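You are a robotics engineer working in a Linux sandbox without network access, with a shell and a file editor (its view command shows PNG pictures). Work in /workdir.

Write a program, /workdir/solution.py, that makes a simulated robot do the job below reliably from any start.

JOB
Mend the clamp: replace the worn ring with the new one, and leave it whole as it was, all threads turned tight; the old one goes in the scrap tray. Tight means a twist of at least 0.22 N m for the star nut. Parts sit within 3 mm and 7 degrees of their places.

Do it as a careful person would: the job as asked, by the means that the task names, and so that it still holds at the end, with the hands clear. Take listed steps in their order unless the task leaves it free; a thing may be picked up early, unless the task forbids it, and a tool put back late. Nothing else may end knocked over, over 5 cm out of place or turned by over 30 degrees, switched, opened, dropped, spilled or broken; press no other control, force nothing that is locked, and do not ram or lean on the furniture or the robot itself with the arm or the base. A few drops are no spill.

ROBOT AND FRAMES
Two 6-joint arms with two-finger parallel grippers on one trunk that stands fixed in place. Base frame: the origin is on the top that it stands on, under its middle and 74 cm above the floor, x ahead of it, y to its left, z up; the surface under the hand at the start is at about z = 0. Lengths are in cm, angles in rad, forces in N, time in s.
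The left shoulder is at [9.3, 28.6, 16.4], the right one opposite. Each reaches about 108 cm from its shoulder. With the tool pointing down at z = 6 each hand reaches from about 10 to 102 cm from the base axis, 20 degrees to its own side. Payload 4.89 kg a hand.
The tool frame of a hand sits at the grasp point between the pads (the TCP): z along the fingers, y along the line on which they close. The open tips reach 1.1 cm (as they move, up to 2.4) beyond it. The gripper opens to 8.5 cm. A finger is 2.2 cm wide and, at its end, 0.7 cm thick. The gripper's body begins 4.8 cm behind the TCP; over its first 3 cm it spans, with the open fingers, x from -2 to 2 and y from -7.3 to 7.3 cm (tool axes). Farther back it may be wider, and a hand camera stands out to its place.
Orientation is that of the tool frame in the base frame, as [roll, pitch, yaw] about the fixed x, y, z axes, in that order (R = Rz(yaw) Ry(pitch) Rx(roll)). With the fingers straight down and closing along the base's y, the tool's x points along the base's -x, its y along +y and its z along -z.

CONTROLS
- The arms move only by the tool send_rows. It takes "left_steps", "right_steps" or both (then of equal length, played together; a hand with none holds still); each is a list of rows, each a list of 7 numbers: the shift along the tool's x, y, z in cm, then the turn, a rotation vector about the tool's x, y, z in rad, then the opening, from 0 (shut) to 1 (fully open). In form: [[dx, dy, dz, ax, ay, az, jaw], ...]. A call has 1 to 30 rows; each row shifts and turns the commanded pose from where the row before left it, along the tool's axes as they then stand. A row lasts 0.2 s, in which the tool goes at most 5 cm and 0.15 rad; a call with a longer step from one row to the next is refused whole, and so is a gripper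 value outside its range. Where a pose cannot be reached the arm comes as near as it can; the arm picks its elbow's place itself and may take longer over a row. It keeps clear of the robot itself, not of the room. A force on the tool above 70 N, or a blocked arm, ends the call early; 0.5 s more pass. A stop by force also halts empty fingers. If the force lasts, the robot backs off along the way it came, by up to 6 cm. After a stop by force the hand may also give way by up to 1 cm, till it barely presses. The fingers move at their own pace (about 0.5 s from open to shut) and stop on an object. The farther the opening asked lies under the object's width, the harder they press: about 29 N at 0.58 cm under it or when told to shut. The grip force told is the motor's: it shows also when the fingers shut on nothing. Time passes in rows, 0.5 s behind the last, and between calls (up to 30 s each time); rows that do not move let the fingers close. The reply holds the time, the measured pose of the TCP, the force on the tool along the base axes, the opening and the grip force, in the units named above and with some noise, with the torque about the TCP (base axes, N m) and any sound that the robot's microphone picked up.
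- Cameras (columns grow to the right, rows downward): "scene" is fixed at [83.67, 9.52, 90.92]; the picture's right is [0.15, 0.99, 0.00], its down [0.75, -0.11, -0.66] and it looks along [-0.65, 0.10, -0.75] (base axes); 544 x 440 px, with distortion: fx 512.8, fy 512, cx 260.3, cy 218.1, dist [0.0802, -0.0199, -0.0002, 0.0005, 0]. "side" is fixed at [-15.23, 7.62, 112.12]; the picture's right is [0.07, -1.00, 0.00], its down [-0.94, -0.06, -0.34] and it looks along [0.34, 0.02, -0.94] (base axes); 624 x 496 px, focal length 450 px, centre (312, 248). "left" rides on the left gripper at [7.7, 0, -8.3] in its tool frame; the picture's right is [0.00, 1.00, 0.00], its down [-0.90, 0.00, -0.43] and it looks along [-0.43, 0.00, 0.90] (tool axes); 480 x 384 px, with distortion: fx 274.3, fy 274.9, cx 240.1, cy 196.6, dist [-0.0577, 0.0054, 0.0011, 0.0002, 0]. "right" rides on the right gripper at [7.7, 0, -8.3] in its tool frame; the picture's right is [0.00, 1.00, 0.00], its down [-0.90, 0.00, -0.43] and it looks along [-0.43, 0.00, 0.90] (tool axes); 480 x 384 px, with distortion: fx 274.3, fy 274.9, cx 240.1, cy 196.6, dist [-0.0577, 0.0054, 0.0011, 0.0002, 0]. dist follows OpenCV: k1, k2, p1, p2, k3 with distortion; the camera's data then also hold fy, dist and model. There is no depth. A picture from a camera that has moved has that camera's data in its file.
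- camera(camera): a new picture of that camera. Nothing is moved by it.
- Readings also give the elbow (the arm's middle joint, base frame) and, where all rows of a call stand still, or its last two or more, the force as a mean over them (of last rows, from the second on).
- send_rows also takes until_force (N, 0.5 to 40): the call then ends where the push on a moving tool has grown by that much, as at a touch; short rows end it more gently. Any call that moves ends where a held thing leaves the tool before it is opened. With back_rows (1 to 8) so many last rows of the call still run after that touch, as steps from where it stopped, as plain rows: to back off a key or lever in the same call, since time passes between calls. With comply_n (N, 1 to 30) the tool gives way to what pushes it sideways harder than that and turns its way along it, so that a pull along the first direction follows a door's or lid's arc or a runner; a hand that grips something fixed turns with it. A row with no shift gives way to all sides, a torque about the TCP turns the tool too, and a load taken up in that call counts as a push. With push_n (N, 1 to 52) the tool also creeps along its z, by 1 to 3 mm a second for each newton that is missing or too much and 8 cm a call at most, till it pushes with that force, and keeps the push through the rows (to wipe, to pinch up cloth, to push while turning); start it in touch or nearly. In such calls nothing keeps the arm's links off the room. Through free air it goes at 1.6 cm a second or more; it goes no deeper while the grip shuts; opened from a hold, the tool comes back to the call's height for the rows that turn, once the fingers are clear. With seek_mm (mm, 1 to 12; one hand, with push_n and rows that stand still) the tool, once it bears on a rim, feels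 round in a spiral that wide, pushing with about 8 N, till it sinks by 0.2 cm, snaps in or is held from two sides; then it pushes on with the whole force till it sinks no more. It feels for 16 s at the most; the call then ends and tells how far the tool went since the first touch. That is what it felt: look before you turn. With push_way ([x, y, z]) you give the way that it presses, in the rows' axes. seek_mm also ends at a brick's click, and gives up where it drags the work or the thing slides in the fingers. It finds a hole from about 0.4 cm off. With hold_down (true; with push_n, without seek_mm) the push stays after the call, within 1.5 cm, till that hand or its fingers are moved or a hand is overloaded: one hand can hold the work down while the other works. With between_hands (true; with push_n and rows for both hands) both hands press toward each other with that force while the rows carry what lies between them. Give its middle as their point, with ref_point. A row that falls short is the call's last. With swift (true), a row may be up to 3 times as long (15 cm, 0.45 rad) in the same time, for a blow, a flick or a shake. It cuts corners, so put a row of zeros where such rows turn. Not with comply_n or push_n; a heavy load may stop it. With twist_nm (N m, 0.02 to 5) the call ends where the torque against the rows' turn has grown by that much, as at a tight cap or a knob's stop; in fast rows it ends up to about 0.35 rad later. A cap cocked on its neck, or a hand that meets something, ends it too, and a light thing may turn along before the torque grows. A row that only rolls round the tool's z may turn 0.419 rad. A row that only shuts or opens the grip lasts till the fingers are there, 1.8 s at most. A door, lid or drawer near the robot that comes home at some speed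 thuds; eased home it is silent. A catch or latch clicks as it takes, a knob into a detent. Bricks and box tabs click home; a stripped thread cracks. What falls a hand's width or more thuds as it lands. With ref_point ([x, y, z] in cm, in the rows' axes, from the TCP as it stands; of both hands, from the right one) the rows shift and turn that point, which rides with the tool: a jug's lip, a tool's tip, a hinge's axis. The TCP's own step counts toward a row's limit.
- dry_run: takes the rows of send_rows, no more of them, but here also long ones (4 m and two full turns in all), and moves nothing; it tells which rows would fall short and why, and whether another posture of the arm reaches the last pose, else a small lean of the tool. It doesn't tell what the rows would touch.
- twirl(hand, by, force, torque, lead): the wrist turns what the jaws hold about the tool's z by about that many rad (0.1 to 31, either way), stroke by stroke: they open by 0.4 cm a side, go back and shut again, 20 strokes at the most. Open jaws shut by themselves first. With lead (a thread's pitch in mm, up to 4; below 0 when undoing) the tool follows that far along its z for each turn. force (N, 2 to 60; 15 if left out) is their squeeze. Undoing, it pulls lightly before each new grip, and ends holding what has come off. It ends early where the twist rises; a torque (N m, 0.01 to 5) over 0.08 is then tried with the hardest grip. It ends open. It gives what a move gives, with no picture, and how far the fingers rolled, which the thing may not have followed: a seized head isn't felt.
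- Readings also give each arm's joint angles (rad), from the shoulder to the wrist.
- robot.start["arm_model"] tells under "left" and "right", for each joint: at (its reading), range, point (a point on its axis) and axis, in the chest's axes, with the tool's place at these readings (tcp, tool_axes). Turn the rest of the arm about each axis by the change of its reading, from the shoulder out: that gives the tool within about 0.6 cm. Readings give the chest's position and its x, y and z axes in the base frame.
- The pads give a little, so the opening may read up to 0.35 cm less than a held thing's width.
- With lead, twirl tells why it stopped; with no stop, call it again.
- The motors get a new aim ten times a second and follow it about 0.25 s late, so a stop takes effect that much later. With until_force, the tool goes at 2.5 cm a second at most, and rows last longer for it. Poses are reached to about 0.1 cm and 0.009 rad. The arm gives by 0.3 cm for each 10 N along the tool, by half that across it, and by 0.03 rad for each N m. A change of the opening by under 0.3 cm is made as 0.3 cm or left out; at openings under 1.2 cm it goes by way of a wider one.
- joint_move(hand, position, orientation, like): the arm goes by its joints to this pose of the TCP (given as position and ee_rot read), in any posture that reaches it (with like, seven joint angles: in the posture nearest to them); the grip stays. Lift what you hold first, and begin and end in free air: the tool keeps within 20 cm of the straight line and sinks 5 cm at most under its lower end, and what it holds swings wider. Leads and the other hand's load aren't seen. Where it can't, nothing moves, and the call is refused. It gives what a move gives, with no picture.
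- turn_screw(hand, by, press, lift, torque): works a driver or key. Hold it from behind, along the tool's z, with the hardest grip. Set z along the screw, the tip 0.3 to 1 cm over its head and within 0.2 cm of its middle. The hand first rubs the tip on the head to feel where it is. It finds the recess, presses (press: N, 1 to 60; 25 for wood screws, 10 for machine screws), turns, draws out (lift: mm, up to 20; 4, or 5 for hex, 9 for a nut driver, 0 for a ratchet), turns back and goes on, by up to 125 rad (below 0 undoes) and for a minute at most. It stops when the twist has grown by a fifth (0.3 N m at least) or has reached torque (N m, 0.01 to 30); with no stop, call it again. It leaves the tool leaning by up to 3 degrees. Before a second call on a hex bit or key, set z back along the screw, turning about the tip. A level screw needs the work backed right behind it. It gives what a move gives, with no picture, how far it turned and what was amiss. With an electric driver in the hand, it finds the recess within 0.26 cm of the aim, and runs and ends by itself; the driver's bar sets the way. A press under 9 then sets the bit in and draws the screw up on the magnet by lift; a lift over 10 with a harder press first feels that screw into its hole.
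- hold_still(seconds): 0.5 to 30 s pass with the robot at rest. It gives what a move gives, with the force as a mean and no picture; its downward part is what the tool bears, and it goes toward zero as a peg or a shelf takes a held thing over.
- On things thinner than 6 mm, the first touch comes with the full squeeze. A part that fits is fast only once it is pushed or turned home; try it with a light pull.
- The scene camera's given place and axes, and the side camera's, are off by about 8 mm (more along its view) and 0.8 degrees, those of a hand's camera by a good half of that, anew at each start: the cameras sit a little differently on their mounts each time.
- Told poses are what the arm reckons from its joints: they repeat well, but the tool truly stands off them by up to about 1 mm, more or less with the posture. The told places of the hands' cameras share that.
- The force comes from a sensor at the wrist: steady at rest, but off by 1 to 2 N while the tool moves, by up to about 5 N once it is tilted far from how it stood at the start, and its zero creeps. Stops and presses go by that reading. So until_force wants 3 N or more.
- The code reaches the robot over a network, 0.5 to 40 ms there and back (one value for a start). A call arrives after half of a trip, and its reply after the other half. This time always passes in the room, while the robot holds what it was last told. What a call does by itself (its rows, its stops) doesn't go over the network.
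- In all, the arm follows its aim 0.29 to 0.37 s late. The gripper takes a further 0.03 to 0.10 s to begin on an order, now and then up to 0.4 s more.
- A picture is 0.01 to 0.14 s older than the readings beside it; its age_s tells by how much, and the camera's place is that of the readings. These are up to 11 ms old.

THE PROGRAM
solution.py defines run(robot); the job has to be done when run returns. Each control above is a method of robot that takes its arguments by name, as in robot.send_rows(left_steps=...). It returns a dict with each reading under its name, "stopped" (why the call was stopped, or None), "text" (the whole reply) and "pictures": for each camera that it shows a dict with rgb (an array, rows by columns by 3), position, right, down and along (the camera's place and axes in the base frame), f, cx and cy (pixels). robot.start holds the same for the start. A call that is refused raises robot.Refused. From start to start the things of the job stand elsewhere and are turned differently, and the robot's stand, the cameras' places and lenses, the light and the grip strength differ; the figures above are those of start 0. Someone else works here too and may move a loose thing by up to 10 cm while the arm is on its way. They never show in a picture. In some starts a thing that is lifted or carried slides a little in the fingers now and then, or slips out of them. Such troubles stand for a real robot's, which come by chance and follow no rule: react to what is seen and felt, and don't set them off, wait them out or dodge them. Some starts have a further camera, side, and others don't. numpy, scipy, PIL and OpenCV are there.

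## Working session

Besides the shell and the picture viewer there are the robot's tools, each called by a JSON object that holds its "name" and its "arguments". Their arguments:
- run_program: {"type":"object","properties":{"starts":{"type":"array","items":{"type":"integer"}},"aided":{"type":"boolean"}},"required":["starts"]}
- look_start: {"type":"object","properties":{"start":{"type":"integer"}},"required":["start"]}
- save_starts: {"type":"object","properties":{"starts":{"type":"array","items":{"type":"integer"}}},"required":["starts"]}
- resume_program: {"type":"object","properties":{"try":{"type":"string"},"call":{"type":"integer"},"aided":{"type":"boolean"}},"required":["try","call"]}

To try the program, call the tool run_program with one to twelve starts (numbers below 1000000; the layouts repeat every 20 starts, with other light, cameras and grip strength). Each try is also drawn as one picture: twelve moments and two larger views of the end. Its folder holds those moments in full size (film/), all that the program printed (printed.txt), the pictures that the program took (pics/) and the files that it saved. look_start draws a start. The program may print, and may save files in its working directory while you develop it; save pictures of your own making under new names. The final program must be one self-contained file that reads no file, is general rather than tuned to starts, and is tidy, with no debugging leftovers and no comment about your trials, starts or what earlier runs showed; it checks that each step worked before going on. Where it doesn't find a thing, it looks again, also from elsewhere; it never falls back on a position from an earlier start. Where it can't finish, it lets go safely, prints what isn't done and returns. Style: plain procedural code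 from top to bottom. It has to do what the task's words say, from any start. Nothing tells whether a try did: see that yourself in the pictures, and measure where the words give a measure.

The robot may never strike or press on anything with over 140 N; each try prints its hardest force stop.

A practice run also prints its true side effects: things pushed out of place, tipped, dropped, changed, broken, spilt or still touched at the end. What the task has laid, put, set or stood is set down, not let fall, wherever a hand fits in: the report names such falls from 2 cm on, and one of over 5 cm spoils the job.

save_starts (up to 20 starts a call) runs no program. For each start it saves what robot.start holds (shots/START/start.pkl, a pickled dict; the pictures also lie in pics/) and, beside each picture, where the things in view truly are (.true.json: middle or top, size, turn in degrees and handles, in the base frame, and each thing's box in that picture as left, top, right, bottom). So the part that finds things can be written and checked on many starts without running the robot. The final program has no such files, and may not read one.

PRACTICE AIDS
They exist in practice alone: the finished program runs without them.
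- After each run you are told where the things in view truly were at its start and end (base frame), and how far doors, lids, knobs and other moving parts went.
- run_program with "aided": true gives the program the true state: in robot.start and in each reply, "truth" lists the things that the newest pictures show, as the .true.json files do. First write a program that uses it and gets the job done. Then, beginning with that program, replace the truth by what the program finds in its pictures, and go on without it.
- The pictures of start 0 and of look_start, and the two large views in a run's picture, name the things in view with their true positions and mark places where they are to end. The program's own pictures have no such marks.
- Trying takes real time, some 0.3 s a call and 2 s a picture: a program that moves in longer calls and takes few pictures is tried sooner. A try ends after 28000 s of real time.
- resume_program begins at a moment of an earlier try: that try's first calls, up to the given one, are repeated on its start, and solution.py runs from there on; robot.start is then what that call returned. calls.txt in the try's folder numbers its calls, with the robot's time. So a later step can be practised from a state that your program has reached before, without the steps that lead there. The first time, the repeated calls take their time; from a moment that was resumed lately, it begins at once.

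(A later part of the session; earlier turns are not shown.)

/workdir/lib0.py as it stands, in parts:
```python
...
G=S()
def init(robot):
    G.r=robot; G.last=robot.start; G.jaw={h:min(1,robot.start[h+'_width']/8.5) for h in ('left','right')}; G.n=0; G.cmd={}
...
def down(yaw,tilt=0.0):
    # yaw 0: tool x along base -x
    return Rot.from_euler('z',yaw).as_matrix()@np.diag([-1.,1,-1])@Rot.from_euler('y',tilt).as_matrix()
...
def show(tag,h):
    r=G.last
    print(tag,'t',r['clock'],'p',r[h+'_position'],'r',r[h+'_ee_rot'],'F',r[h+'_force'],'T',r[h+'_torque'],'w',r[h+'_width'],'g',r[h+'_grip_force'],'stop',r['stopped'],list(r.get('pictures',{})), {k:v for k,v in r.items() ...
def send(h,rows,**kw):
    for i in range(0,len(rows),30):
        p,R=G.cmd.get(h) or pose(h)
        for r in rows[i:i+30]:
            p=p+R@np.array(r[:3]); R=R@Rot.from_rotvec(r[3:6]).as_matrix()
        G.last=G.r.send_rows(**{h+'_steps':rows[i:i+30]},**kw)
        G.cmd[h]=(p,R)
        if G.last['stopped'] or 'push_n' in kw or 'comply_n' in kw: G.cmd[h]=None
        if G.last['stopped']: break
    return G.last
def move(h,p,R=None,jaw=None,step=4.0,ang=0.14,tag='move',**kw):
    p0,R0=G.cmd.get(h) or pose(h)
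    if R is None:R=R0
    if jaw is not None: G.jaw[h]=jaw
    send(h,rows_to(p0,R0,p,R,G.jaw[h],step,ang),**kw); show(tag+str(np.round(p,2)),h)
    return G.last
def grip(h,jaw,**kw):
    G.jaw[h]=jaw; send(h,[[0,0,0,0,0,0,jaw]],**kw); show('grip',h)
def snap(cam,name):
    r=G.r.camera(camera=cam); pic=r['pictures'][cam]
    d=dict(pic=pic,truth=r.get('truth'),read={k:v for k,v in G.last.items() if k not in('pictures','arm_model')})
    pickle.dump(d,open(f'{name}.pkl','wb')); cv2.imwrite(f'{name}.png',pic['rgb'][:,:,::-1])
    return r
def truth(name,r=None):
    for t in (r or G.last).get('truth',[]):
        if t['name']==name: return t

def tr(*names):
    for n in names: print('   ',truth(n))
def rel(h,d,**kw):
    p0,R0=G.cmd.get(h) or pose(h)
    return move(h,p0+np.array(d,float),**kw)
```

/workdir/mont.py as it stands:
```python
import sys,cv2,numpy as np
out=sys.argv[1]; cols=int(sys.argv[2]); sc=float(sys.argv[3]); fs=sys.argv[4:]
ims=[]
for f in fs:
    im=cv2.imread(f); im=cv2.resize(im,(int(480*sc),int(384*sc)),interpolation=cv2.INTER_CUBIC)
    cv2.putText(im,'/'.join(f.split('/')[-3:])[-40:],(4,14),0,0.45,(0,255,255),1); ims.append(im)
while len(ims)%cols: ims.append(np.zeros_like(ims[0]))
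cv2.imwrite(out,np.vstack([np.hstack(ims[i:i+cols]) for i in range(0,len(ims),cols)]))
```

View /workdir/v/a.png

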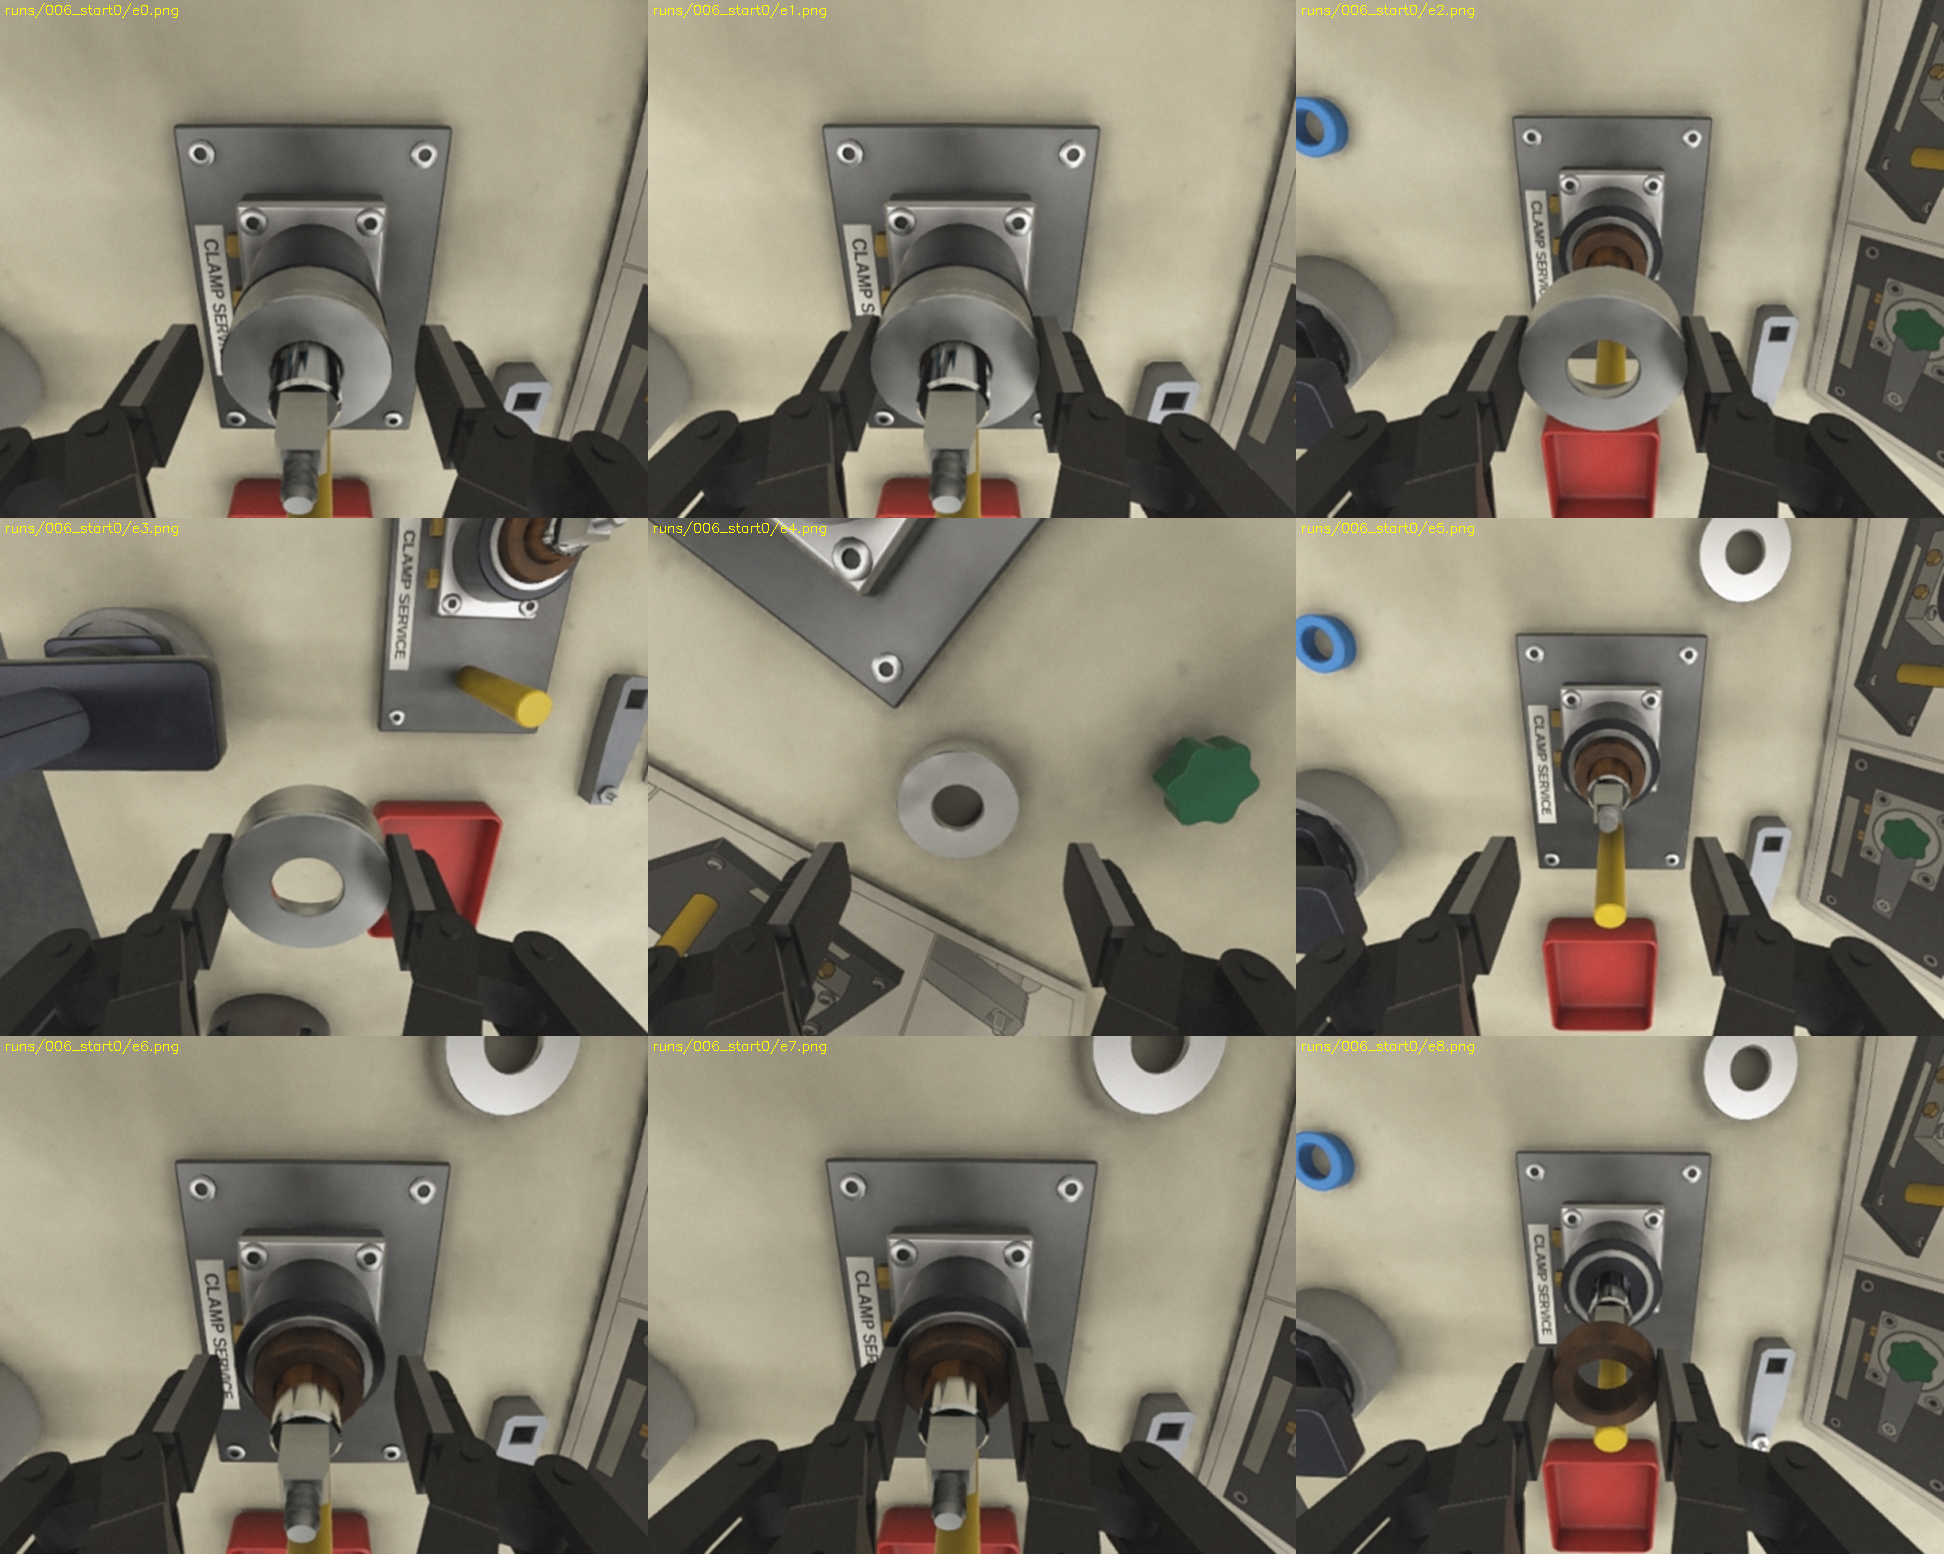

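```bash
cd /workdir; python3 - <<'E'
s=open('lib0.py').read()
a=s.index("    print(tag,'t'"); b=s.index("def send")
s=s[:a]+'''    print(tag,'t',r['clock'],'p',r[h+'_position'],'F',r[h+'_force'],'T',r[h+'_torque'],'w',r[h+'_width'],'g',r[h+'_grip_force'],'|',r['text'].split('chest axes')[1].split('\\n',1)[-1].replace('\\n',' / ')[:G.cut] if '\\n' in r['text'].split('chest axes')[1] else '')
G.cut=60
'''+s[b:]
s=s.replace("for n in names: print('   ',truth(n))","""for n in names:
        t=truth(n); print('   ',n,t and (t['centre'],t['yaw'],t['tilt']))""")
open('lib0.py','w').write(s)
E
cat > exp.py <<'E'
def run(robot):
    init(robot); h='left'
    G.last=robot.hold_still(seconds=0.5); G.jaw[h]=3.2/8.5
    c=np.array([22.5,8.0,0]); Y=-math.pi/2
    move(h,[21.5,-16,18],down(Y)); snap(h,'f0')
    move(h,[21.5,-16,5],down(Y)); move(h,[21.5,-16,2],down(Y),step=0.3,until_force=4); tr('worn ring')
    grip(h,0.55); rel(h,[0,0,6]); snap(h,'f1'); rel(h,[0,0,11])
    move(h,[18,10,20],down(Y)); Y2=-0.6
    move(h,[3.7,14,14],down(Y2),jaw=0.7); snap(h,'f2')
    move(h,[3.7,14,7],down(Y2)); snap(h,'f3')
    move(h,[3.7,14,2.7],down(Y2),step=1,until_force=5); grip(h,0); snap(h,'f4')
    rel(h,[0,0,3],step=1); tr('new ring'); rel(h,[0,0,12])
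    move(h,c+[0,0,17],down(Y)); snap(h,'f5'); tr('new ring')
    for off in ([0.4,0],[0,0.3],[0.2,0],[0,-0.2],[0,0]):
        move(h,c+[*off,16.5],down(Y))
        move(h,c+[*off,9.3],down(Y),step=0.3,until_force=5); tr('new ring')
        if off!=[0,0]: move(h,c+[*off,16.5],down(Y),step=1)
    snap(h,'f6'); grip(h,0.7); rel(h,[0,0,8],step=1); snap(h,'f7'); tr('new ring')
    move(h,[30,19,17],down(0.7),jaw=0.85); move(h,[30,19,5],down(0.7)); move(h,[30,18.9,2.4],down(0.7),step=1,until_force=5); grip(h,0)
    rel(h,[0,0,15]); move(h,c+[0,0,17],down(Y)); tr('chip guard')
    for off in ([0.4,0],[0,0.3],[0.2,0],[0,-0.2],[0,0]):
        move(h,c+[*off,16.5],down(Y))
        move(h,c+[*off,9.0],down(Y),step=0.3,until_force=5); tr('chip guard')
        if off!=[0,0]: move(h,c+[*off,16.5],down(Y),step=1)
    for i in range(7):
        rel(h,[0,0,-0.15],step=0.15); tr('chip guard')
        if G.last['left_force'][2]>28: break
    snap(h,'f8')
E
cat lib0.py exp.py > solution.py; tail -1 runs/006_start0/calls.txt
```

```text
136 351.1 s camera
```

{"name": "resume_program", "arguments": {"try": "runs/006_start0", "call": 135, "aided": true}}

```text
start 0: the program ran to its end; ended at 450 s after 67 calls; force stops 0; side effects: swing guard is still touched; picture: runs/007_start0/film.png
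truly, at the start (base frame, cm): new ring middle [3.7, 14.0, 0.7], turned -11.0 degrees; clamp arm middle [22.5, 4.4, 11.9], turned -90.0 degrees; chip guard middle [22.5, 8.0, 8.0], turned -90.0 degrees; star nut middle [22.5, 8.0, 13.4], turned -90.0 degrees; swing scrap top [21.5, -16.0, 0.4], turned -90.0 degrees; leaflet middle [47.1, 13.9, 13.3], turned -85.0 degrees; leaflet middle [85.1, 7.0, 13.3], turned 90.0 degrees
truly, at the end (base frame, cm): new ring middle [9.6, 13.3, 0.7], turned 1.0 degrees; clamp arm middle [35.0, -4.1, 1.5], turned -90.0 degrees; chip guard middle [22.6, 8.0, 8.1], turned -91.0 degrees; star nut middle [22.3, 26.2, 1.2], turned -107.0 degrees; worn ring middle [21.5, -16.0, 1.1], turned -90.0 degrees; swing scrap top [21.5, -16.0, 0.4], turned -90.0 degrees; leaflet middle [47.1, 13.9, 13.3], turned -85.0 degrees; scrap tray middle [21.5, -16.0, 1.5], turned -90.0 degrees; leaflet middle [85.1, 7.0, 13.3], turned 90.0 degrees
 stopped in row 20 (left hand): the force on the tool changed
    chip guard ([22.5, 8.1, 9.7], -90.0, 1)
move[22.5  8.3 16.5] t 421.9 p [22.52, 8.35, 16.58] F [0.1, -0.5, -1.2] T [0.07, 0.03, -0.02] w 5.24 g 28.5 | 
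move[22.7  8.  16.5] t 422.7 p [22.71, 8.1, 16.55] F [-0.5, 0.3, -0.7] T [-0.03, -0.06, -0.01] w 5.24 g 28.9 | 
move[22.7  8.   9. ] t 427.2 p [22.7, 8.06, 11.24] F [-0.6, -0.3, -0.2] T [0.01, 0.02, 0.02] w 5.24 g 29.0 | stopped in row 20 (left hand): the force on the tool changed
    chip guard ([22.7, 8.0, 9.8], -90.0, 0)
move[22.7  8.  16.5] t 429.1 p [22.72, 8.08, 16.52] F [-0.4, 0.6, -1.1] T [-0.07, -0.05, -0.01] w 5.24 g 28.8 | 
move[22.5  7.8 16.5] t 429.9 p [22.57, 7.88, 16.5] F [-0.2, 0.5, 0.1] T [-0.05, -0.02, -0.01] w 5.24 g 28.7 | 
move[22.5  7.8  9. ] t 434.4 p [22.48, 7.86, 11.19] F [-0.3, 0.8, 0.0] T [0.15, 0.0, 0.02] w 5.24 g 28.2 | stopped in row 20 (left hand): the force on the tool changed
    chip guard ([22.5, 7.8, 9.8], -91.0, 0)
move[22.5  7.8 16.5] t 436.2 p [22.45, 7.79, 16.47] F [0.7, 0.9, -0.8] T [-0.12, 0.11, -0.01] w 5.24 g 28.7 | 
move[22.5  8.  16.5] t 437.1 p [22.5, 7.98, 16.46] F [0.2, 0.5, -1.5] T [-0.07, 0.05, 0.01] w 5.24 g 29.0 | 
move[22.5  8.   9. ] t 442.6 p [22.47, 8.01, 9.68] F [0.1, 0.7, -1.4] T [0.03, 0.08, 0.01] w 5.24 g 29.3 | stopped in row 25 (left hand): the force on the tool changed
    chip guard ([22.5, 8.0, 8.3], -91.0, 0)
move[22.47  8.01  9.53] t 443.6 p [22.51, 8.05, 9.57] F [-2.0, 1.8, -0.7] T [-0.04, 0.14, 0.02] w 5.24 g 28.8 | 
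    chip guard ([22.6, 8.0, 8.1], -91.0, 0)
move[22.47  8.01  9.38] t 444.6 p [22.52, 8.04, 9.53] F [-0.2, 0.4, 1.8] T [0.01, 0.14, 0.02] w 5.24 g 28.8 | 
    chip guard ([22.5, 8.0, 8.1], -91.0, 0)
move[22.47  8.01  9.23] t 445.6 p [22.52, 8.03, 9.52] F [-1.0, 1.2, 5.7] T [-0.03, 0.1, 0.01] w 5.24 g 28.9 | 
    chip guard ([22.5, 8.0, 8.1], -91.0, 0)
move[22.47  8.01  9.08] t 446.6 p [22.52, 8.03, 9.52] F [-1.3, 1.3, 8.8] T [0.04, 0.14, 0.01] w 5.24 g 28.5 | 
    chip guard ([22.5, 8.0, 8.1], -91.0, 0)
move[22.47  8.01  8.93] t 447.6 p [22.53, 8.02, 9.51] F [-2.2, 2.8, 14.2] T [0.02, 0.18, 0.0] w 5.24 g 28.8 | 
    chip guard ([22.5, 8.0, 8.1], -91.0, 0)
move[22.47  8.01  8.78] t 448.6 p [22.53, 8.01, 9.49] F [-2.8, 3.1, 16.6] T [0.07, 0.15, 0.02] w 5.24 g 28.2 | 
    chip guard ([22.5, 8.0, 8.1], -91.0, 0)
move[22.47  8.01  8.63] t 449.7 p [22.51, 7.99, 9.38] F [-3.5, 2.7, 17.1] T [0.11, 0.09, 0.03] w 5.24 g 29.0 | 
    chip guard ([22.6, 8.0, 8.1], -91.0, 0)
```

```bash
cd /workdir; d=$(ls -d runs/* | tail -1); echo $d; head -72 $d/printed.txt | grep -v "16.5\]" | cut -c1-200; python3 mont.py v/a.png 3 1.2 $d/f[0-9].png
```

```text
runs/007_start0
move[ 21.5 -16.   18. ] t 354.1 p [21.43, -16.04, 17.95] F [-0.2, 0.1, -0.4] T [-0.02, 0.0, 0.0] w 3.6 g 14.6 | 
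move[ 21.5 -16.    5. ] t 355.6 p [21.49, -15.98, 4.98] F [0.3, 0.0, 0.3] T [0.0, 0.07, 0.02] w 3.6 g 14.5 | 
move[ 21.5 -16.    2. ] t 357.9 p [21.49, -16.0, 3.07] F [-1.2, 0.5, -0.4] T [-0.08, -0.15, 0.01] w 3.6 g 14.9 | stopped in row 9 (left hand): the force on the tool changed 
    worn ring ([21.5, -16.0, 1.1], -90.0, 0)
grip t 358.9 p [21.49, -16.0, 3.06] F [-0.9, 0.4, -0.7] T [-0.05, -0.12, 0.01] w 4.72 g 0.0 | 
move[ 21.49 -16.     9.07] t 359.9 p [21.47, -16.02, 9.11] F [-0.4, 0.4, -0.4] T [-0.05, -0.06, -0.02] w 4.72 g 0.0 | 
move[ 21.49 -16.    20.07] t 361.1 p [21.45, -16.05, 20.09] F [-0.2, 0.0, -0.3] T [0.01, -0.03, -0.01] w 4.72 g 0.2 | 
move[18 10 20] t 363.2 p [17.96, 9.89, 20.09] F [0.3, -0.1, 0.7] T [0.04, 0.07, -0.01] w 4.72 g 0.0 | 
move[ 3.7 14.  14. ] t 365.3 p [3.75, 13.95, 14.08] F [0.3, 0.9, -0.1] T [-0.1, 0.05, 0.0] w 5.92 g 0.0 | 
move[ 3.7 14.   7. ] t 366.3 p [3.69, 13.99, 7.12] F [-0.6, 0.1, 0.1] T [0.01, -0.07, 0.02] w 5.92 g 0.1 | 
move[ 3.7 14.   2.7] t 368.7 p [3.72, 14.01, 2.78] F [0.1, 0.5, -0.4] T [-0.06, 0.03, 0.01] w 5.92 g 0.1 | 
grip t 369.9 p [3.72, 14.01, 2.77] F [0.0, 0.6, -0.8] T [-0.07, 0.03, 0.01] w 0.0 g 23.5 | 
move[ 3.7 14.   5.7] t 371.1 p [3.7, 14.01, 5.82] F [0.2, 0.6, -0.5] T [-0.08, 0.03, -0.02] w 0.0 g 23.4 | 
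    new ring ([9.6, 13.3, 0.7], 1.0, 0)
move[ 3.7 14.  17.7] t 372.4 p [3.72, 13.96, 17.8] F [0.7, -0.5, -0.9] T [0.08, 0.11, -0.01] w 0.0 g 23.1 | 
move[22.5  8.  17. ] t 374.4 p [22.54, 7.86, 17.1] F [0.3, 0.6, 0.4] T [-0.09, 0.07, 0.0] w 0.0 g 23.5 | 
    new ring ([9.6, 13.3, 0.7], 1.0, 0)
move[22.9  8.   9.3] t 377.0 p [22.95, 7.9, 15.37] F [0.3, 0.5, 1.2] T [-0.1, 0.02, 0.01] w 0.0 g 23.4 | stopped in row 6 (left hand): the force on the tool changed 
    new ring ([9.6, 13.3, 0.7], 1.0, 0)
move[22.5  8.3  9.3] t 380.6 p [22.47, 8.29, 15.37] F [0.0, 0.7, 0.4] T [-0.1, -0.01, 0.01] w 0.0 g 23.2 | stopped in row 6 (left hand): the force on the tool changed 
    new ring ([9.6, 13.3, 0.7], 1.0, 0)
move[22.7  8.   9.3] t 384.1 p [22.68, 8.03, 15.37] F [-0.6, 0.9, 0.2] T [-0.11, -0.05, 0.01] w 0.0 g 23.3 | stopped in row 6 (left hand): the force on the tool changed 
    new ring ([9.6, 13.3, 0.7], 1.0, 0)
move[22.5  7.8  9.3] t 387.7 p [22.49, 7.79, 15.35] F [-0.7, 0.2, 1.0] T [-0.06, -0.12, 0.02] w 0.0 g 23.5 | stopped in row 6 (left hand): the force on the tool changed 
    new ring ([9.6, 13.3, 0.7], 1.0, 0)
move[22.5  8.   9.3] t 391.3 p [22.53, 7.96, 15.36] F [-0.4, 0.5, 0.9] T [-0.08, -0.09, 0.0] w 0.0 g 23.2 | stopped in row 6 (left hand): the force on the tool changed 
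    new ring ([9.6, 13.3, 0.7], 1.0, 0)
grip t 392.5 p [22.53, 7.97, 15.34] F [-0.8, 1.0, 0.2] T [-0.14, -0.1, 0.01] w 6.0 g 0.1 | 
move[22.53  7.96 23.36] t 394.7 p [22.46, 8.02, 23.39] F [0.5, 1.0, -0.9] T [-0.15, 0.08, 0.0] w 6.0 g 0.0 | 
    new ring ([9.6, 13.3, 0.7], 1.0, 0)
move[30 19 17] t 398.8 p [29.97, 19.04, 16.97] F [-0.1, 0.2, 0.5] T [-0.03, -0.02, 0.0] w 7.28 g 0.0 | 
move[30 19  5] t 400.0 p [29.98, 18.98, 5.01] F [0.3, -0.4, 0.1] T [0.05, 0.05, 0.02] w 7.28 g 0.1 | 
move[30.  18.9  2.4] t 401.7 p [29.99, 18.87, 2.39] F [0.4, 0.3, 0.3] T [-0.04, 0.08, 0.02] w 7.28 g 0.1 | 
grip t 403.3 p [30.0, 18.87, 2.39] F [0.1, 0.3, 0.0] T [-0.01, 0.03, 0.01] w 5.24 g 28.9 | 
move[30.  18.9 17.4] t 404.7 p [29.99, 18.89, 17.4] F [-0.7, 0.0, -0.8] T [0.01, -0.09, -0.01] w 5.24 g 28.5 | 
move[22.5  8.  17. ] t 408.7 p [22.52, 8.02, 17.06] F [0.1, 0.4, -0.1] T [-0.04, 0.04, 0.0] w 5.24 g 28.7 | 
    chip guard ([22.5, 8.0, 15.6], -90.0, 1)
move[22.9  8.   9. ] t 413.1 p [22.87, 8.03, 12.7] F [-1.0, 2.1, 0.4] T [-0.22, -0.05, 0.01] w 5.24 g 29.1 | stopped in row 15 (left hand): the force on the tool changed
    chip guard ([22.9, 7.9, 11.3], -91.0, 1)
move[22.5  8.3  9. ] t 420.1 p [22.52, 8.19, 11.17] F [0.1, -0.9, 0.4] T [-0.01, 0.06, 0.02] w 5.24 g 28.6 | stopped in row 20 (left hand): the force on the tool changed
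    chip guard ([22.5, 8.1, 9.7], -90.0, 1)
move[22.7  8.   9. ] t 427.2 p [22.7, 8.06, 11.24] F [-0.6, -0.3, -0.2] T [0.01, 0.02, 0.02] w 5.24 g 29.0 | stopped in row 20 (left hand): the force on the tool changed
    chip guard ([22.7, 8.0, 9.8], -90.0, 0)
move[22.5  7.8  9. ] t 434.4 p [22.48, 7.86, 11.19] F [-0.3, 0.8, 0.0] T [0.15, 0.0, 0.02] w 5.24 g 28.2 | stopped in row 20 (left hand): the force on the tool changed
    chip guard ([22.5, 7.8, 9.8], -91.0, 0)
move[22.5  8.   9. ] t 442.6 p [22.47, 8.01, 9.68] F [0.1, 0.7, -1.4] T [0.03, 0.08, 0.01] w 5.24 g 29.3 | stopped in row 25 (left hand): the force on the tool changed
    chip guard ([22.5, 8.0, 8.3], -91.0, 0)
move[22.47  8.01  9.53] t 443.6 p [22.51, 8.05, 9.57] F [-2.0, 1.8, -0.7] T [-0.04, 0.14, 0.02] w 5.24 g 28.8 | 
    chip guard ([22.6, 8.0, 8.1], -91.0, 0)
move[22.47  8.01  9.38] t 444.6 p [22.52, 8.04, 9.53] F [-0.2, 0.4, 1.8] T [0.01, 0.14, 0.02] w 5.24 g 28.8 | 
    chip guard ([22.5, 8.0, 8.1], -91.0, 0)
move[22.47  8.01  9.23] t 445.6 p [22.52, 8.03, 9.52] F [-1.0, 1.2, 5.7] T [-0.03, 0.1, 0.01] w 5.24 g 28.9 | 
    chip guard ([22.5, 8.0, 8.1], -91.0, 0)
move[22.47  8.01  9.08] t 446.6 p [22.52, 8.03, 9.52] F [-1.3, 1.3, 8.8] T [0.04, 0.14, 0.01] w 5.24 g 28.5 | 
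```

View /workdir/v/a.png

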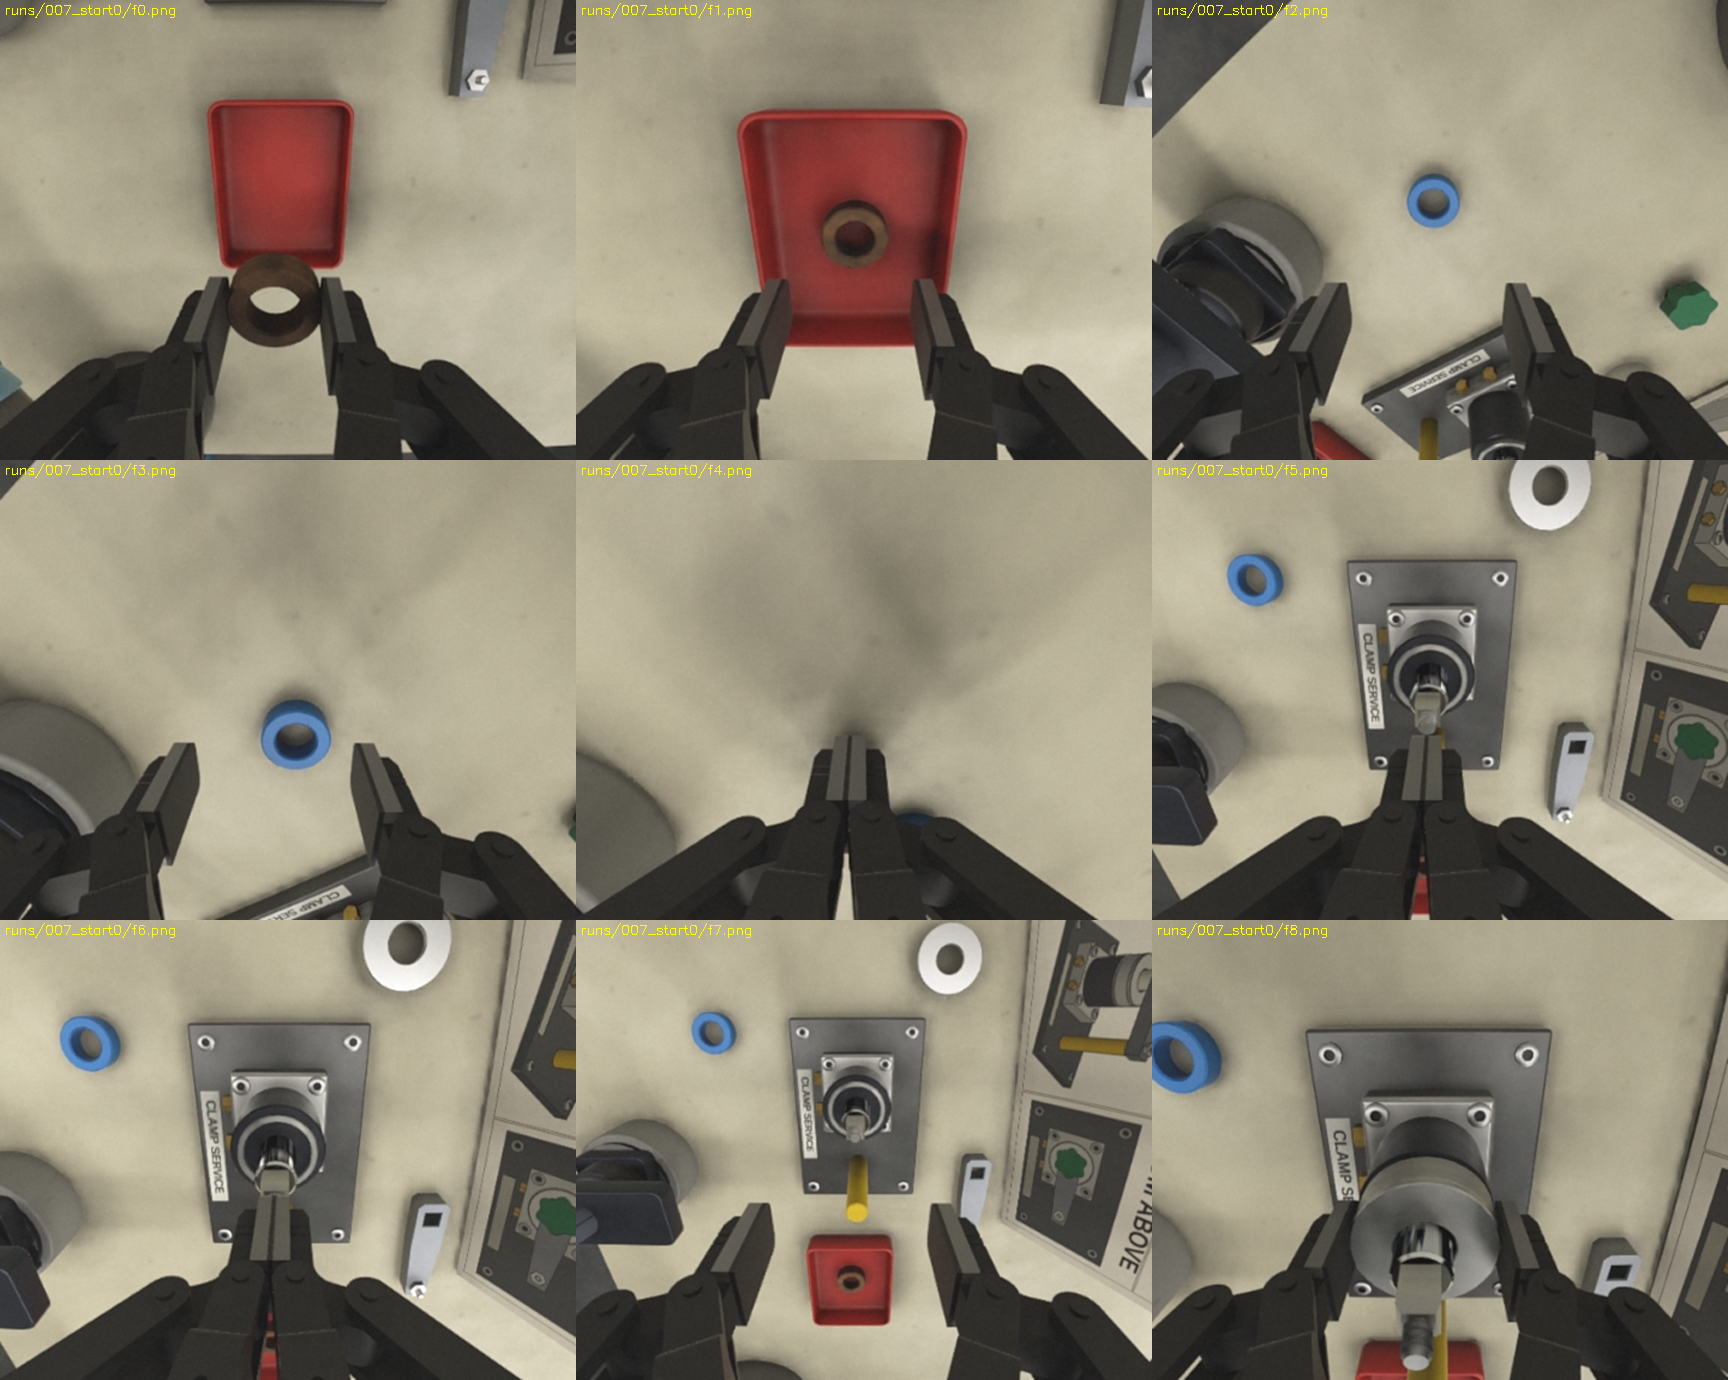

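```bash
cd /workdir; cat > exp.py <<'E'
def seek(h,n,mm,rows=1):
    send(h,[[0,0,0,0,0,0,G.jaw[h]]]*rows,push_n=n,seek_mm=mm); show('seek',h)
def run(robot):
    init(robot); h='left'; G.cut=300
    G.last=robot.hold_still(seconds=0.5); G.jaw[h]=0.7
    c=np.array([22.5,8.0,0]); Y=-math.pi/2; Y2=-0.6
    move(h,[9.6,13.3,14],down(Y2),jaw=0.7)
    move(h,[9.6,13.3,5],down(Y2))
    move(h,[9.6,13.3,2.75],down(Y2),step=1,until_force=5); grip(h,0); snap(h,'g0')
    rel(h,[0,0,3],step=1); tr('new ring'); rel(h,[0,0,12])
    move(h,c+[0,0,17],down(Y)); snap(h,'g1'); tr('new ring')
    G.cut=20
    for off in ([0.3,0],[0,-0.15],[-0.2,0.2]):
        move(h,c+[*off,16.5],down(Y))
        move(h,c+[*off,9.3],down(Y),step=0.3,until_force=4); tr('new ring')
        G.cut=300; seek(h,8,4); G.cut=20; tr('new ring')
        if off!=[-0.2,0.2]: rel(h,[0,0,4],step=1);move(h,c+[*off,16.5],down(Y),step=1)
    snap(h,'g2'); grip(h,0.7); rel(h,[0,0,8],step=1); snap(h,'g3'); tr('new ring')
    move(h,[30,19,17],down(0.7),jaw=0.85); move(h,[30,19,5],down(0.7)); move(h,[30,18.9,2.4],down(0.7),step=1,until_force=5); grip(h,0)
    rel(h,[0,0,15]); move(h,c+[0,0,17],down(Y)); tr('chip guard')
    for off in ([0.2,0.2],):
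        move(h,c+[*off,16.5],down(Y))
        move(h,c+[*off,9.0],down(Y),step=0.3,until_force=4); tr('chip guard')
        G.cut=300; seek(h,10,4); G.cut=20; tr('chip guard')
    grip(h,0.8); tr('chip guard'); move(h,c+[0,0,12],down(Y),step=1); snap(h,'g4'); grip(h,2.8/8.5)
    move(h,c+[0,0,10],down(Y),step=0.3,until_force=4); G.cut=100
    for i in range(12):
        rel(h,[0,0,-0.12],step=0.15); tr('chip guard')
        if G.last['left_force'][2]>35 or 'heard' in G.last: break
    snap(h,'g5'); move(h,c+[0,0,16],down(Y),step=1); tr('chip guard')
E
cat lib0.py exp.py > solution.py; grep -n "394.7" runs/007_start0/calls.txt
```

```text
173:173 394.7 s send_rows
174:174 394.7 s camera
```

{"name": "resume_program", "arguments": {"try": "runs/007_start0", "call": 173, "aided": true}}

```text
start 0: the program ran to its end; ended at 476 s after 48 calls; force stops 0; side effects: none; picture: runs/008_start0/film.png
truly, at the start (base frame, cm): new ring middle [3.7, 14.0, 0.7], turned -11.0 degrees; clamp arm middle [22.5, 4.4, 11.9], turned -90.0 degrees; chip guard middle [22.5, 8.0, 8.0], turned -90.0 degrees; star nut middle [22.5, 8.0, 13.4], turned -90.0 degrees; swing scrap top [21.5, -16.0, 0.4], turned -90.0 degrees; leaflet middle [47.1, 13.9, 13.3], turned -85.0 degrees; leaflet middle [85.1, 7.0, 13.3], turned 90.0 degrees
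truly, at the end (base frame, cm): new ring middle [22.5, 8.0, 7.7], turned -43.0 degrees; clamp arm middle [35.0, -4.1, 1.5], turned -90.0 degrees; chip guard middle [22.5, 8.0, 8.0], turned -91.0 degrees; star nut middle [22.3, 26.2, 1.2], turned -107.0 degrees; worn ring middle [21.5, -16.0, 1.1], turned -90.0 degrees; swing scrap top [21.5, -16.0, 0.4], turned -90.0 degrees; leaflet middle [47.1, 13.9, 13.3], turned -85.0 degrees; scrap tray middle [21.5, -16.0, 1.5], turned -90.0 degrees; leaflet middle [85.1, 7.0, 13.3], turned 90.0 degrees
7 p [30.05, 19.01, 4.99] F [0.2, -0.1, -0.8] T [0.01, 0.03, 0.02] w 7.2 g 0.0 | 
move[30.  18.9  2.4] t 446.3 p [30.03, 18.89, 2.38] F [0.3, 0.1, -1.1] T [-0.01, 0.05, 0.01] w 7.2 g 0.0 | 
grip t 448.0 p [30.03, 18.89, 2.37] F [0.3, 0.0, -0.2] T [0.0, 0.04, 0.01] w 5.24 g 28.8 | 
move[30.  18.9 17.4] t 449.4 p [30.01, 18.89, 17.41] F [-0.3, -0.3, -0.4] T [0.05, -0.05, 0.0] w 5.24 g 28.3 | 
move[22.5  8.  17. ] t 453.4 p [22.56, 8.01, 17.07] F [0.0, 1.0, -0.6] T [-0.11, 0.01, 0.01] w 5.24 g 28.3 | 
    chip guard ([22.6, 8.0, 15.7], -90.0, 0)
move[22.7  8.2 16.5] t 454.2 p [22.77, 8.18, 16.62] F [0.1, 0.8, -0.2] T [-0.11, 0.03, 0.01] w 5.24 g 28.7 | 
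move[22.7  8.2  9. ] t 457.9 p [22.74, 8.1, 12.59] F [-0.6, -0.7, -2.0] T [-0.1, 0.05, 0.02] w 5.24 g 28.2 | stopped in row 16 (l
    chip guard ([22.8, 8.1, 11.2], -90.0, 0)
seek t 464.3 p [22.46, 8.03, 9.47] F [-0.7, 0.8, 1.4] T [-0.09, -0.05, 0.0] w 5.24 g 29.1 | stopped in row 1 (left hand): it sank and bears again, or is held from two sides; the commanded pose is now the measured one
    chip guard ([22.5, 8.0, 8.1], -91.0, 0)
grip t 465.3 p [22.46, 8.03, 9.47] F [-0.2, 0.4, 0.0] T [-0.06, -0.02, 0.0] w 6.84 g 0.1 | 
    chip guard ([22.5, 8.0, 8.1], -91.0, 0)
move[22.5  8.  12. ] t 466.5 p [22.55, 8.02, 11.96] F [0.2, -0.1, -0.9] T [0.02, 0.05, -0.01] w 6.84 g 0.1 | 
grip t 467.8 p [22.54, 8.03, 11.96] F [1.0, -0.7, -0.7] T [0.1, 0.14, -0.02] w 2.84 g 0.0 | 
move[22.5  8.  10. ] t 469.1 p [22.51, 8.0, 11.38] F [0.6, 0.1, 0.6] T [-0.04, 0.07, 0.01] w 2.84 g 0.1 | stopped in row 4 (le
move[22.51  8.   11.26] t 469.9 p [22.51, 8.0, 11.37] F [-0.1, 0.6, 2.3] T [-0.04, 0.04, 0.02] w 2.84 g 0.4 | 
    chip guard ([22.5, 8.0, 8.1], -91.0, 0)
move[22.51  8.   11.14] t 470.8 p [22.52, 7.99, 11.36] F [-0.4, 1.0, 5.1] T [-0.01, 0.08, 0.01] w 2.84 g 0.7 | 
    chip guard ([22.5, 8.0, 8.1], -91.0, 0)
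move[22.51  8.   11.02] t 471.6 p [22.54, 7.97, 11.35] F [-1.2, 2.0, 10.9] T [0.02, 0.13, 0.01] w 2.88 g 0.0 | 
    chip guard ([22.5, 8.0, 8.1], -91.0, 0)
move[22.51  8.   10.9 ] t 472.4 p [22.52, 7.96, 11.34] F [0.5, 2.5, 12.9] T [0.0, 0.11, 0.0] w 2.88 g 0.7 | 
    chip guard ([22.5, 8.0, 8.1], -91.0, 0)
move[22.51  8.   10.78] t 473.8 p [22.52, 7.99, 11.25] F [-0.9, 2.1, 12.6] T [0.07, 0.18, 0.03] w 2.88 g 1.1 | heard: snap
    chip guard ([22.5, 8.0, 8.0], -91.0, 0)
move[22.5  8.  16. ] t 475.7 p [22.48, 8.0, 15.98] F [-0.6, 0.4, -0.6] T [-0.05, -0.07, 0.0] w 2.84 g 0.1 | 
    chip guard ([22.5, 8.0, 8.0], -91.0, 0)
```

```bash
cd /workdir; d=$(ls -d runs/* | tail -1); echo $d; head -50 $d/printed.txt | grep -v "16.5\]" | cut -c1-400; python3 mont.py v/a.png 3 1.2 $d/g[0-9].png
```

```text
runs/008_start0
move[ 9.6 13.3 14. ] t 397.8 p [9.56, 13.37, 13.99] F [0.0, -0.2, -0.5] T [0.05, 0.01, 0.01] w 6.0 g 0.0 | 
move[ 9.6 13.3  5. ] t 399.0 p [9.55, 13.36, 5.05] F [-0.2, 0.5, -0.1] T [-0.07, -0.01, 0.03] w 6.0 g 0.1 | 
move[ 9.6  13.3   2.75] t 400.5 p [9.56, 13.3, 2.76] F [0.0, 0.7, -0.2] T [-0.09, 0.01, 0.02] w 6.0 g 0.0 | 
grip t 402.1 p [9.57, 13.3, 2.76] F [0.3, 0.6, 0.4] T [-0.09, 0.05, 0.02] w 3.56 g 29.1 | 
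move[ 9.6  13.3   5.75] t 403.4 p [9.54, 13.32, 5.75] F [-0.1, 0.4, -0.6] T [-0.05, 0.0, -0.01] w 3.56 g 28.7 | 
    new ring ([9.5, 13.3, 3.7], 1.0, 0)
move[ 9.6  13.3  17.75] t 404.6 p [9.61, 13.39, 17.77] F [-0.7, 0.1, 0.0] T [0.0, -0.1, -0.02] w 3.56 g 28.7 | 
move[22.5  8.  17. ] t 406.6 p [22.53, 8.04, 16.99] F [-0.1, 0.7, -0.1] T [-0.09, 0.0, -0.01] w 3.56 g 28.9 | 
    new ring ([22.5, 8.1, 15.0], -54.0, 0)
move[22.8  8.   9.3] t 409.7 p [22.8, 7.98, 14.48] F [-1.1, 0.0, 0.4] T [0.01, -0.1, 0.01] w 3.52 g 26.9 | stopped in row 9 (le
    new ring ([22.8, 8.0, 12.4], -43.0, 0)
seek t 412.7 p [22.76, 7.99, 13.11] F [-1.1, 1.7, 0.7] T [-0.19, 0.06, 0.01] w 3.52 g 26.6 | stopped in row 1 (left hand): it sank and bears again, or is held from two sides; the commanded pose is now the measured one
    new ring ([22.8, 8.0, 11.1], -43.0, 1)
move[22.76  7.99 17.11] t 414.1 p [22.75, 8.0, 17.09] F [-0.9, -0.9, -0.4] T [0.13, -0.1, -0.02] w 3.52 g 26.5 | 
move[22.5   7.85 16.5 ] t 415.7 p [22.58, 7.83, 16.47] F [0.1, 0.9, -0.2] T [-0.11, 0.05, 0.0] w 3.52 g 27.3 | 
move[22.5   7.85  9.3 ] t 418.9 p [22.53, 7.84, 12.98] F [-0.5, -0.3, -0.1] T [0.04, -0.07, 0.03] w 3.52 g 26.4 | stopped in row 14 (l
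    new ring ([22.6, 7.9, 10.9], -43.0, 1)
seek t 424.1 p [22.49, 7.93, 9.72] F [-0.4, 0.1, 0.4] T [0.01, -0.02, 0.01] w 3.48 g 27.1 | stopped in row 1 (left hand): it sank and bears again, or is held from two sides; the commanded pose is now the measured one
    new ring ([22.5, 7.9, 7.7], -43.0, 0)
move[22.49  7.93 13.72] t 425.5 p [22.48, 7.93, 13.73] F [-0.5, 0.4, -0.9] T [-0.06, -0.04, 0.0] w 3.48 g 26.8 | 
move[22.5   7.85 16.5 ] t 426.7 p [22.54, 7.86, 16.55] F [-0.4, 0.7, -0.9] T [-0.11, -0.04, -0.02] w 3.48 g 27.1 | 
move[22.3  8.2  9.3] t 430.9 p [22.35, 8.12, 13.02] F [0.7, -0.3, 0.3] T [-0.14, -0.01, 0.02] w 3.48 g 26.4 | stopped in row 14 (l
    new ring ([22.4, 8.1, 11.0], -43.0, 0)
seek t 436.1 p [22.43, 8.0, 9.72] F [-0.3, 0.9, 0.1] T [-0.13, -0.06, 0.01] w 3.48 g 26.7 | stopped in row 1 (left hand): it sank and bears again, or is held from two sides; the commanded pose is now the measured one
    new ring ([22.5, 8.0, 7.7], -43.0, 0)
grip t 437.2 p [22.43, 8.0, 9.72] F [-0.6, 1.2, 0.1] T [-0.17, -0.06, 0.01] w 6.0 g 0.0 | 
move[22.43  8.   17.72] t 439.4 p [22.44, 8.02, 17.74] F [0.0, -0.5, -0.9] T [0.08, 0.03, -0.01] w 6.0 g 0.0 | 
    new ring ([22.5, 8.0, 7.7], -43.0, 0)
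move[30 19 17] t 443.4 p [30.06, 19.04, 17.06] F [-0.2, 0.0, 0.1] T [-0.01, -0.03, 0.0] w 7.2 g 0.1 | 
move[30 19  5] t 444.7 p [30.05, 19.01, 4.99] F [0.2, -0.1, -0.8] T [0.01, 0.03, 0.02] w 7.2 g 0.0 | 
move[30.  18.9  2.4] t 446.3 p [30.03, 18.89, 2.38] F [0.3, 0.1, -1.1] T [-0.01, 0.05, 0.01] w 7.2 g 0.0 | 
grip t 448.0 p [30.03, 18.89, 2.37] F [0.3, 0.0, -0.2] T [0.0, 0.04, 0.01] w 5.24 g 28.8 | 
move[30.  18.9 17.4] t 449.4 p [30.01, 18.89, 17.41] F [-0.3, -0.3, -0.4] T [0.05, -0.05, 0.0] w 5.24 g 28.3 | 
move[22.5  8.  17. ] t 453.4 p [22.56, 8.01, 17.07] F [0.0, 1.0, -0.6] T [-0.11, 0.01, 0.01] w 5.24 g 28.3 | 
    chip guard ([22.6, 8.0, 15.7], -90.0, 0)
move[22.7  8.2  9. ] t 457.9 p [22.74, 8.1, 12.59] F [-0.6, -0.7, -2.0] T [-0.1, 0.05, 0.02] w 5.24 g 28.2 | stopped in row 16 (l
    chip guard ([22.8, 8.1, 11.2], -90.0, 0)
seek t 464.3 p [22.46, 8.03, 9.47] F [-0.7, 0.8, 1.4] T [-0.09, -0.05, 0.0] w 5.24 g 29.1 | stopped in row 1 (left hand): it sank and bears again, or is held from two sides; the commanded pose is now the measured one
    chip guard ([22.5, 8.0, 8.1], -91.0, 0)
grip t 465.3 p [22.46, 8.03, 9.47] F [-0.2, 0.4, 0.0] T [-0.06, -0.02, 0.0] w 6.84 g 0.1 | 
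    chip guard ([22.5, 8.0, 8.1], -91.0, 0)
move[22.5  8.  12. ] t 466.5 p [22.55, 8.02, 11.96] F [0.2, -0.1, -0.9] T [0.02, 0.05, -0.01] w 6.84 g 0.1 | 
grip t 467.8 p [22.54, 8.03, 11.96] F [1.0, -0.7, -0.7] T [0.1, 0.14, -0.02] w 2.84 g 0.0 | 
move[22.5  8.  10. ] t 469.1 p [22.51, 8.0, 11.38] F [0.6, 0.1, 0.6] T [-0.04, 0.07, 0.01] w 2.84 g 0.1 | stopped in row 4 (le
move[22.51  8.   11.26] t 469.9 p [22.51, 8.0, 11.37] F [-0.1, 0.6, 2.3] T [-0.04, 0.04, 0.02] w 2.84 g 0.4 | 
    chip guard ([22.5, 8.0, 8.1], -91.0, 0)
```

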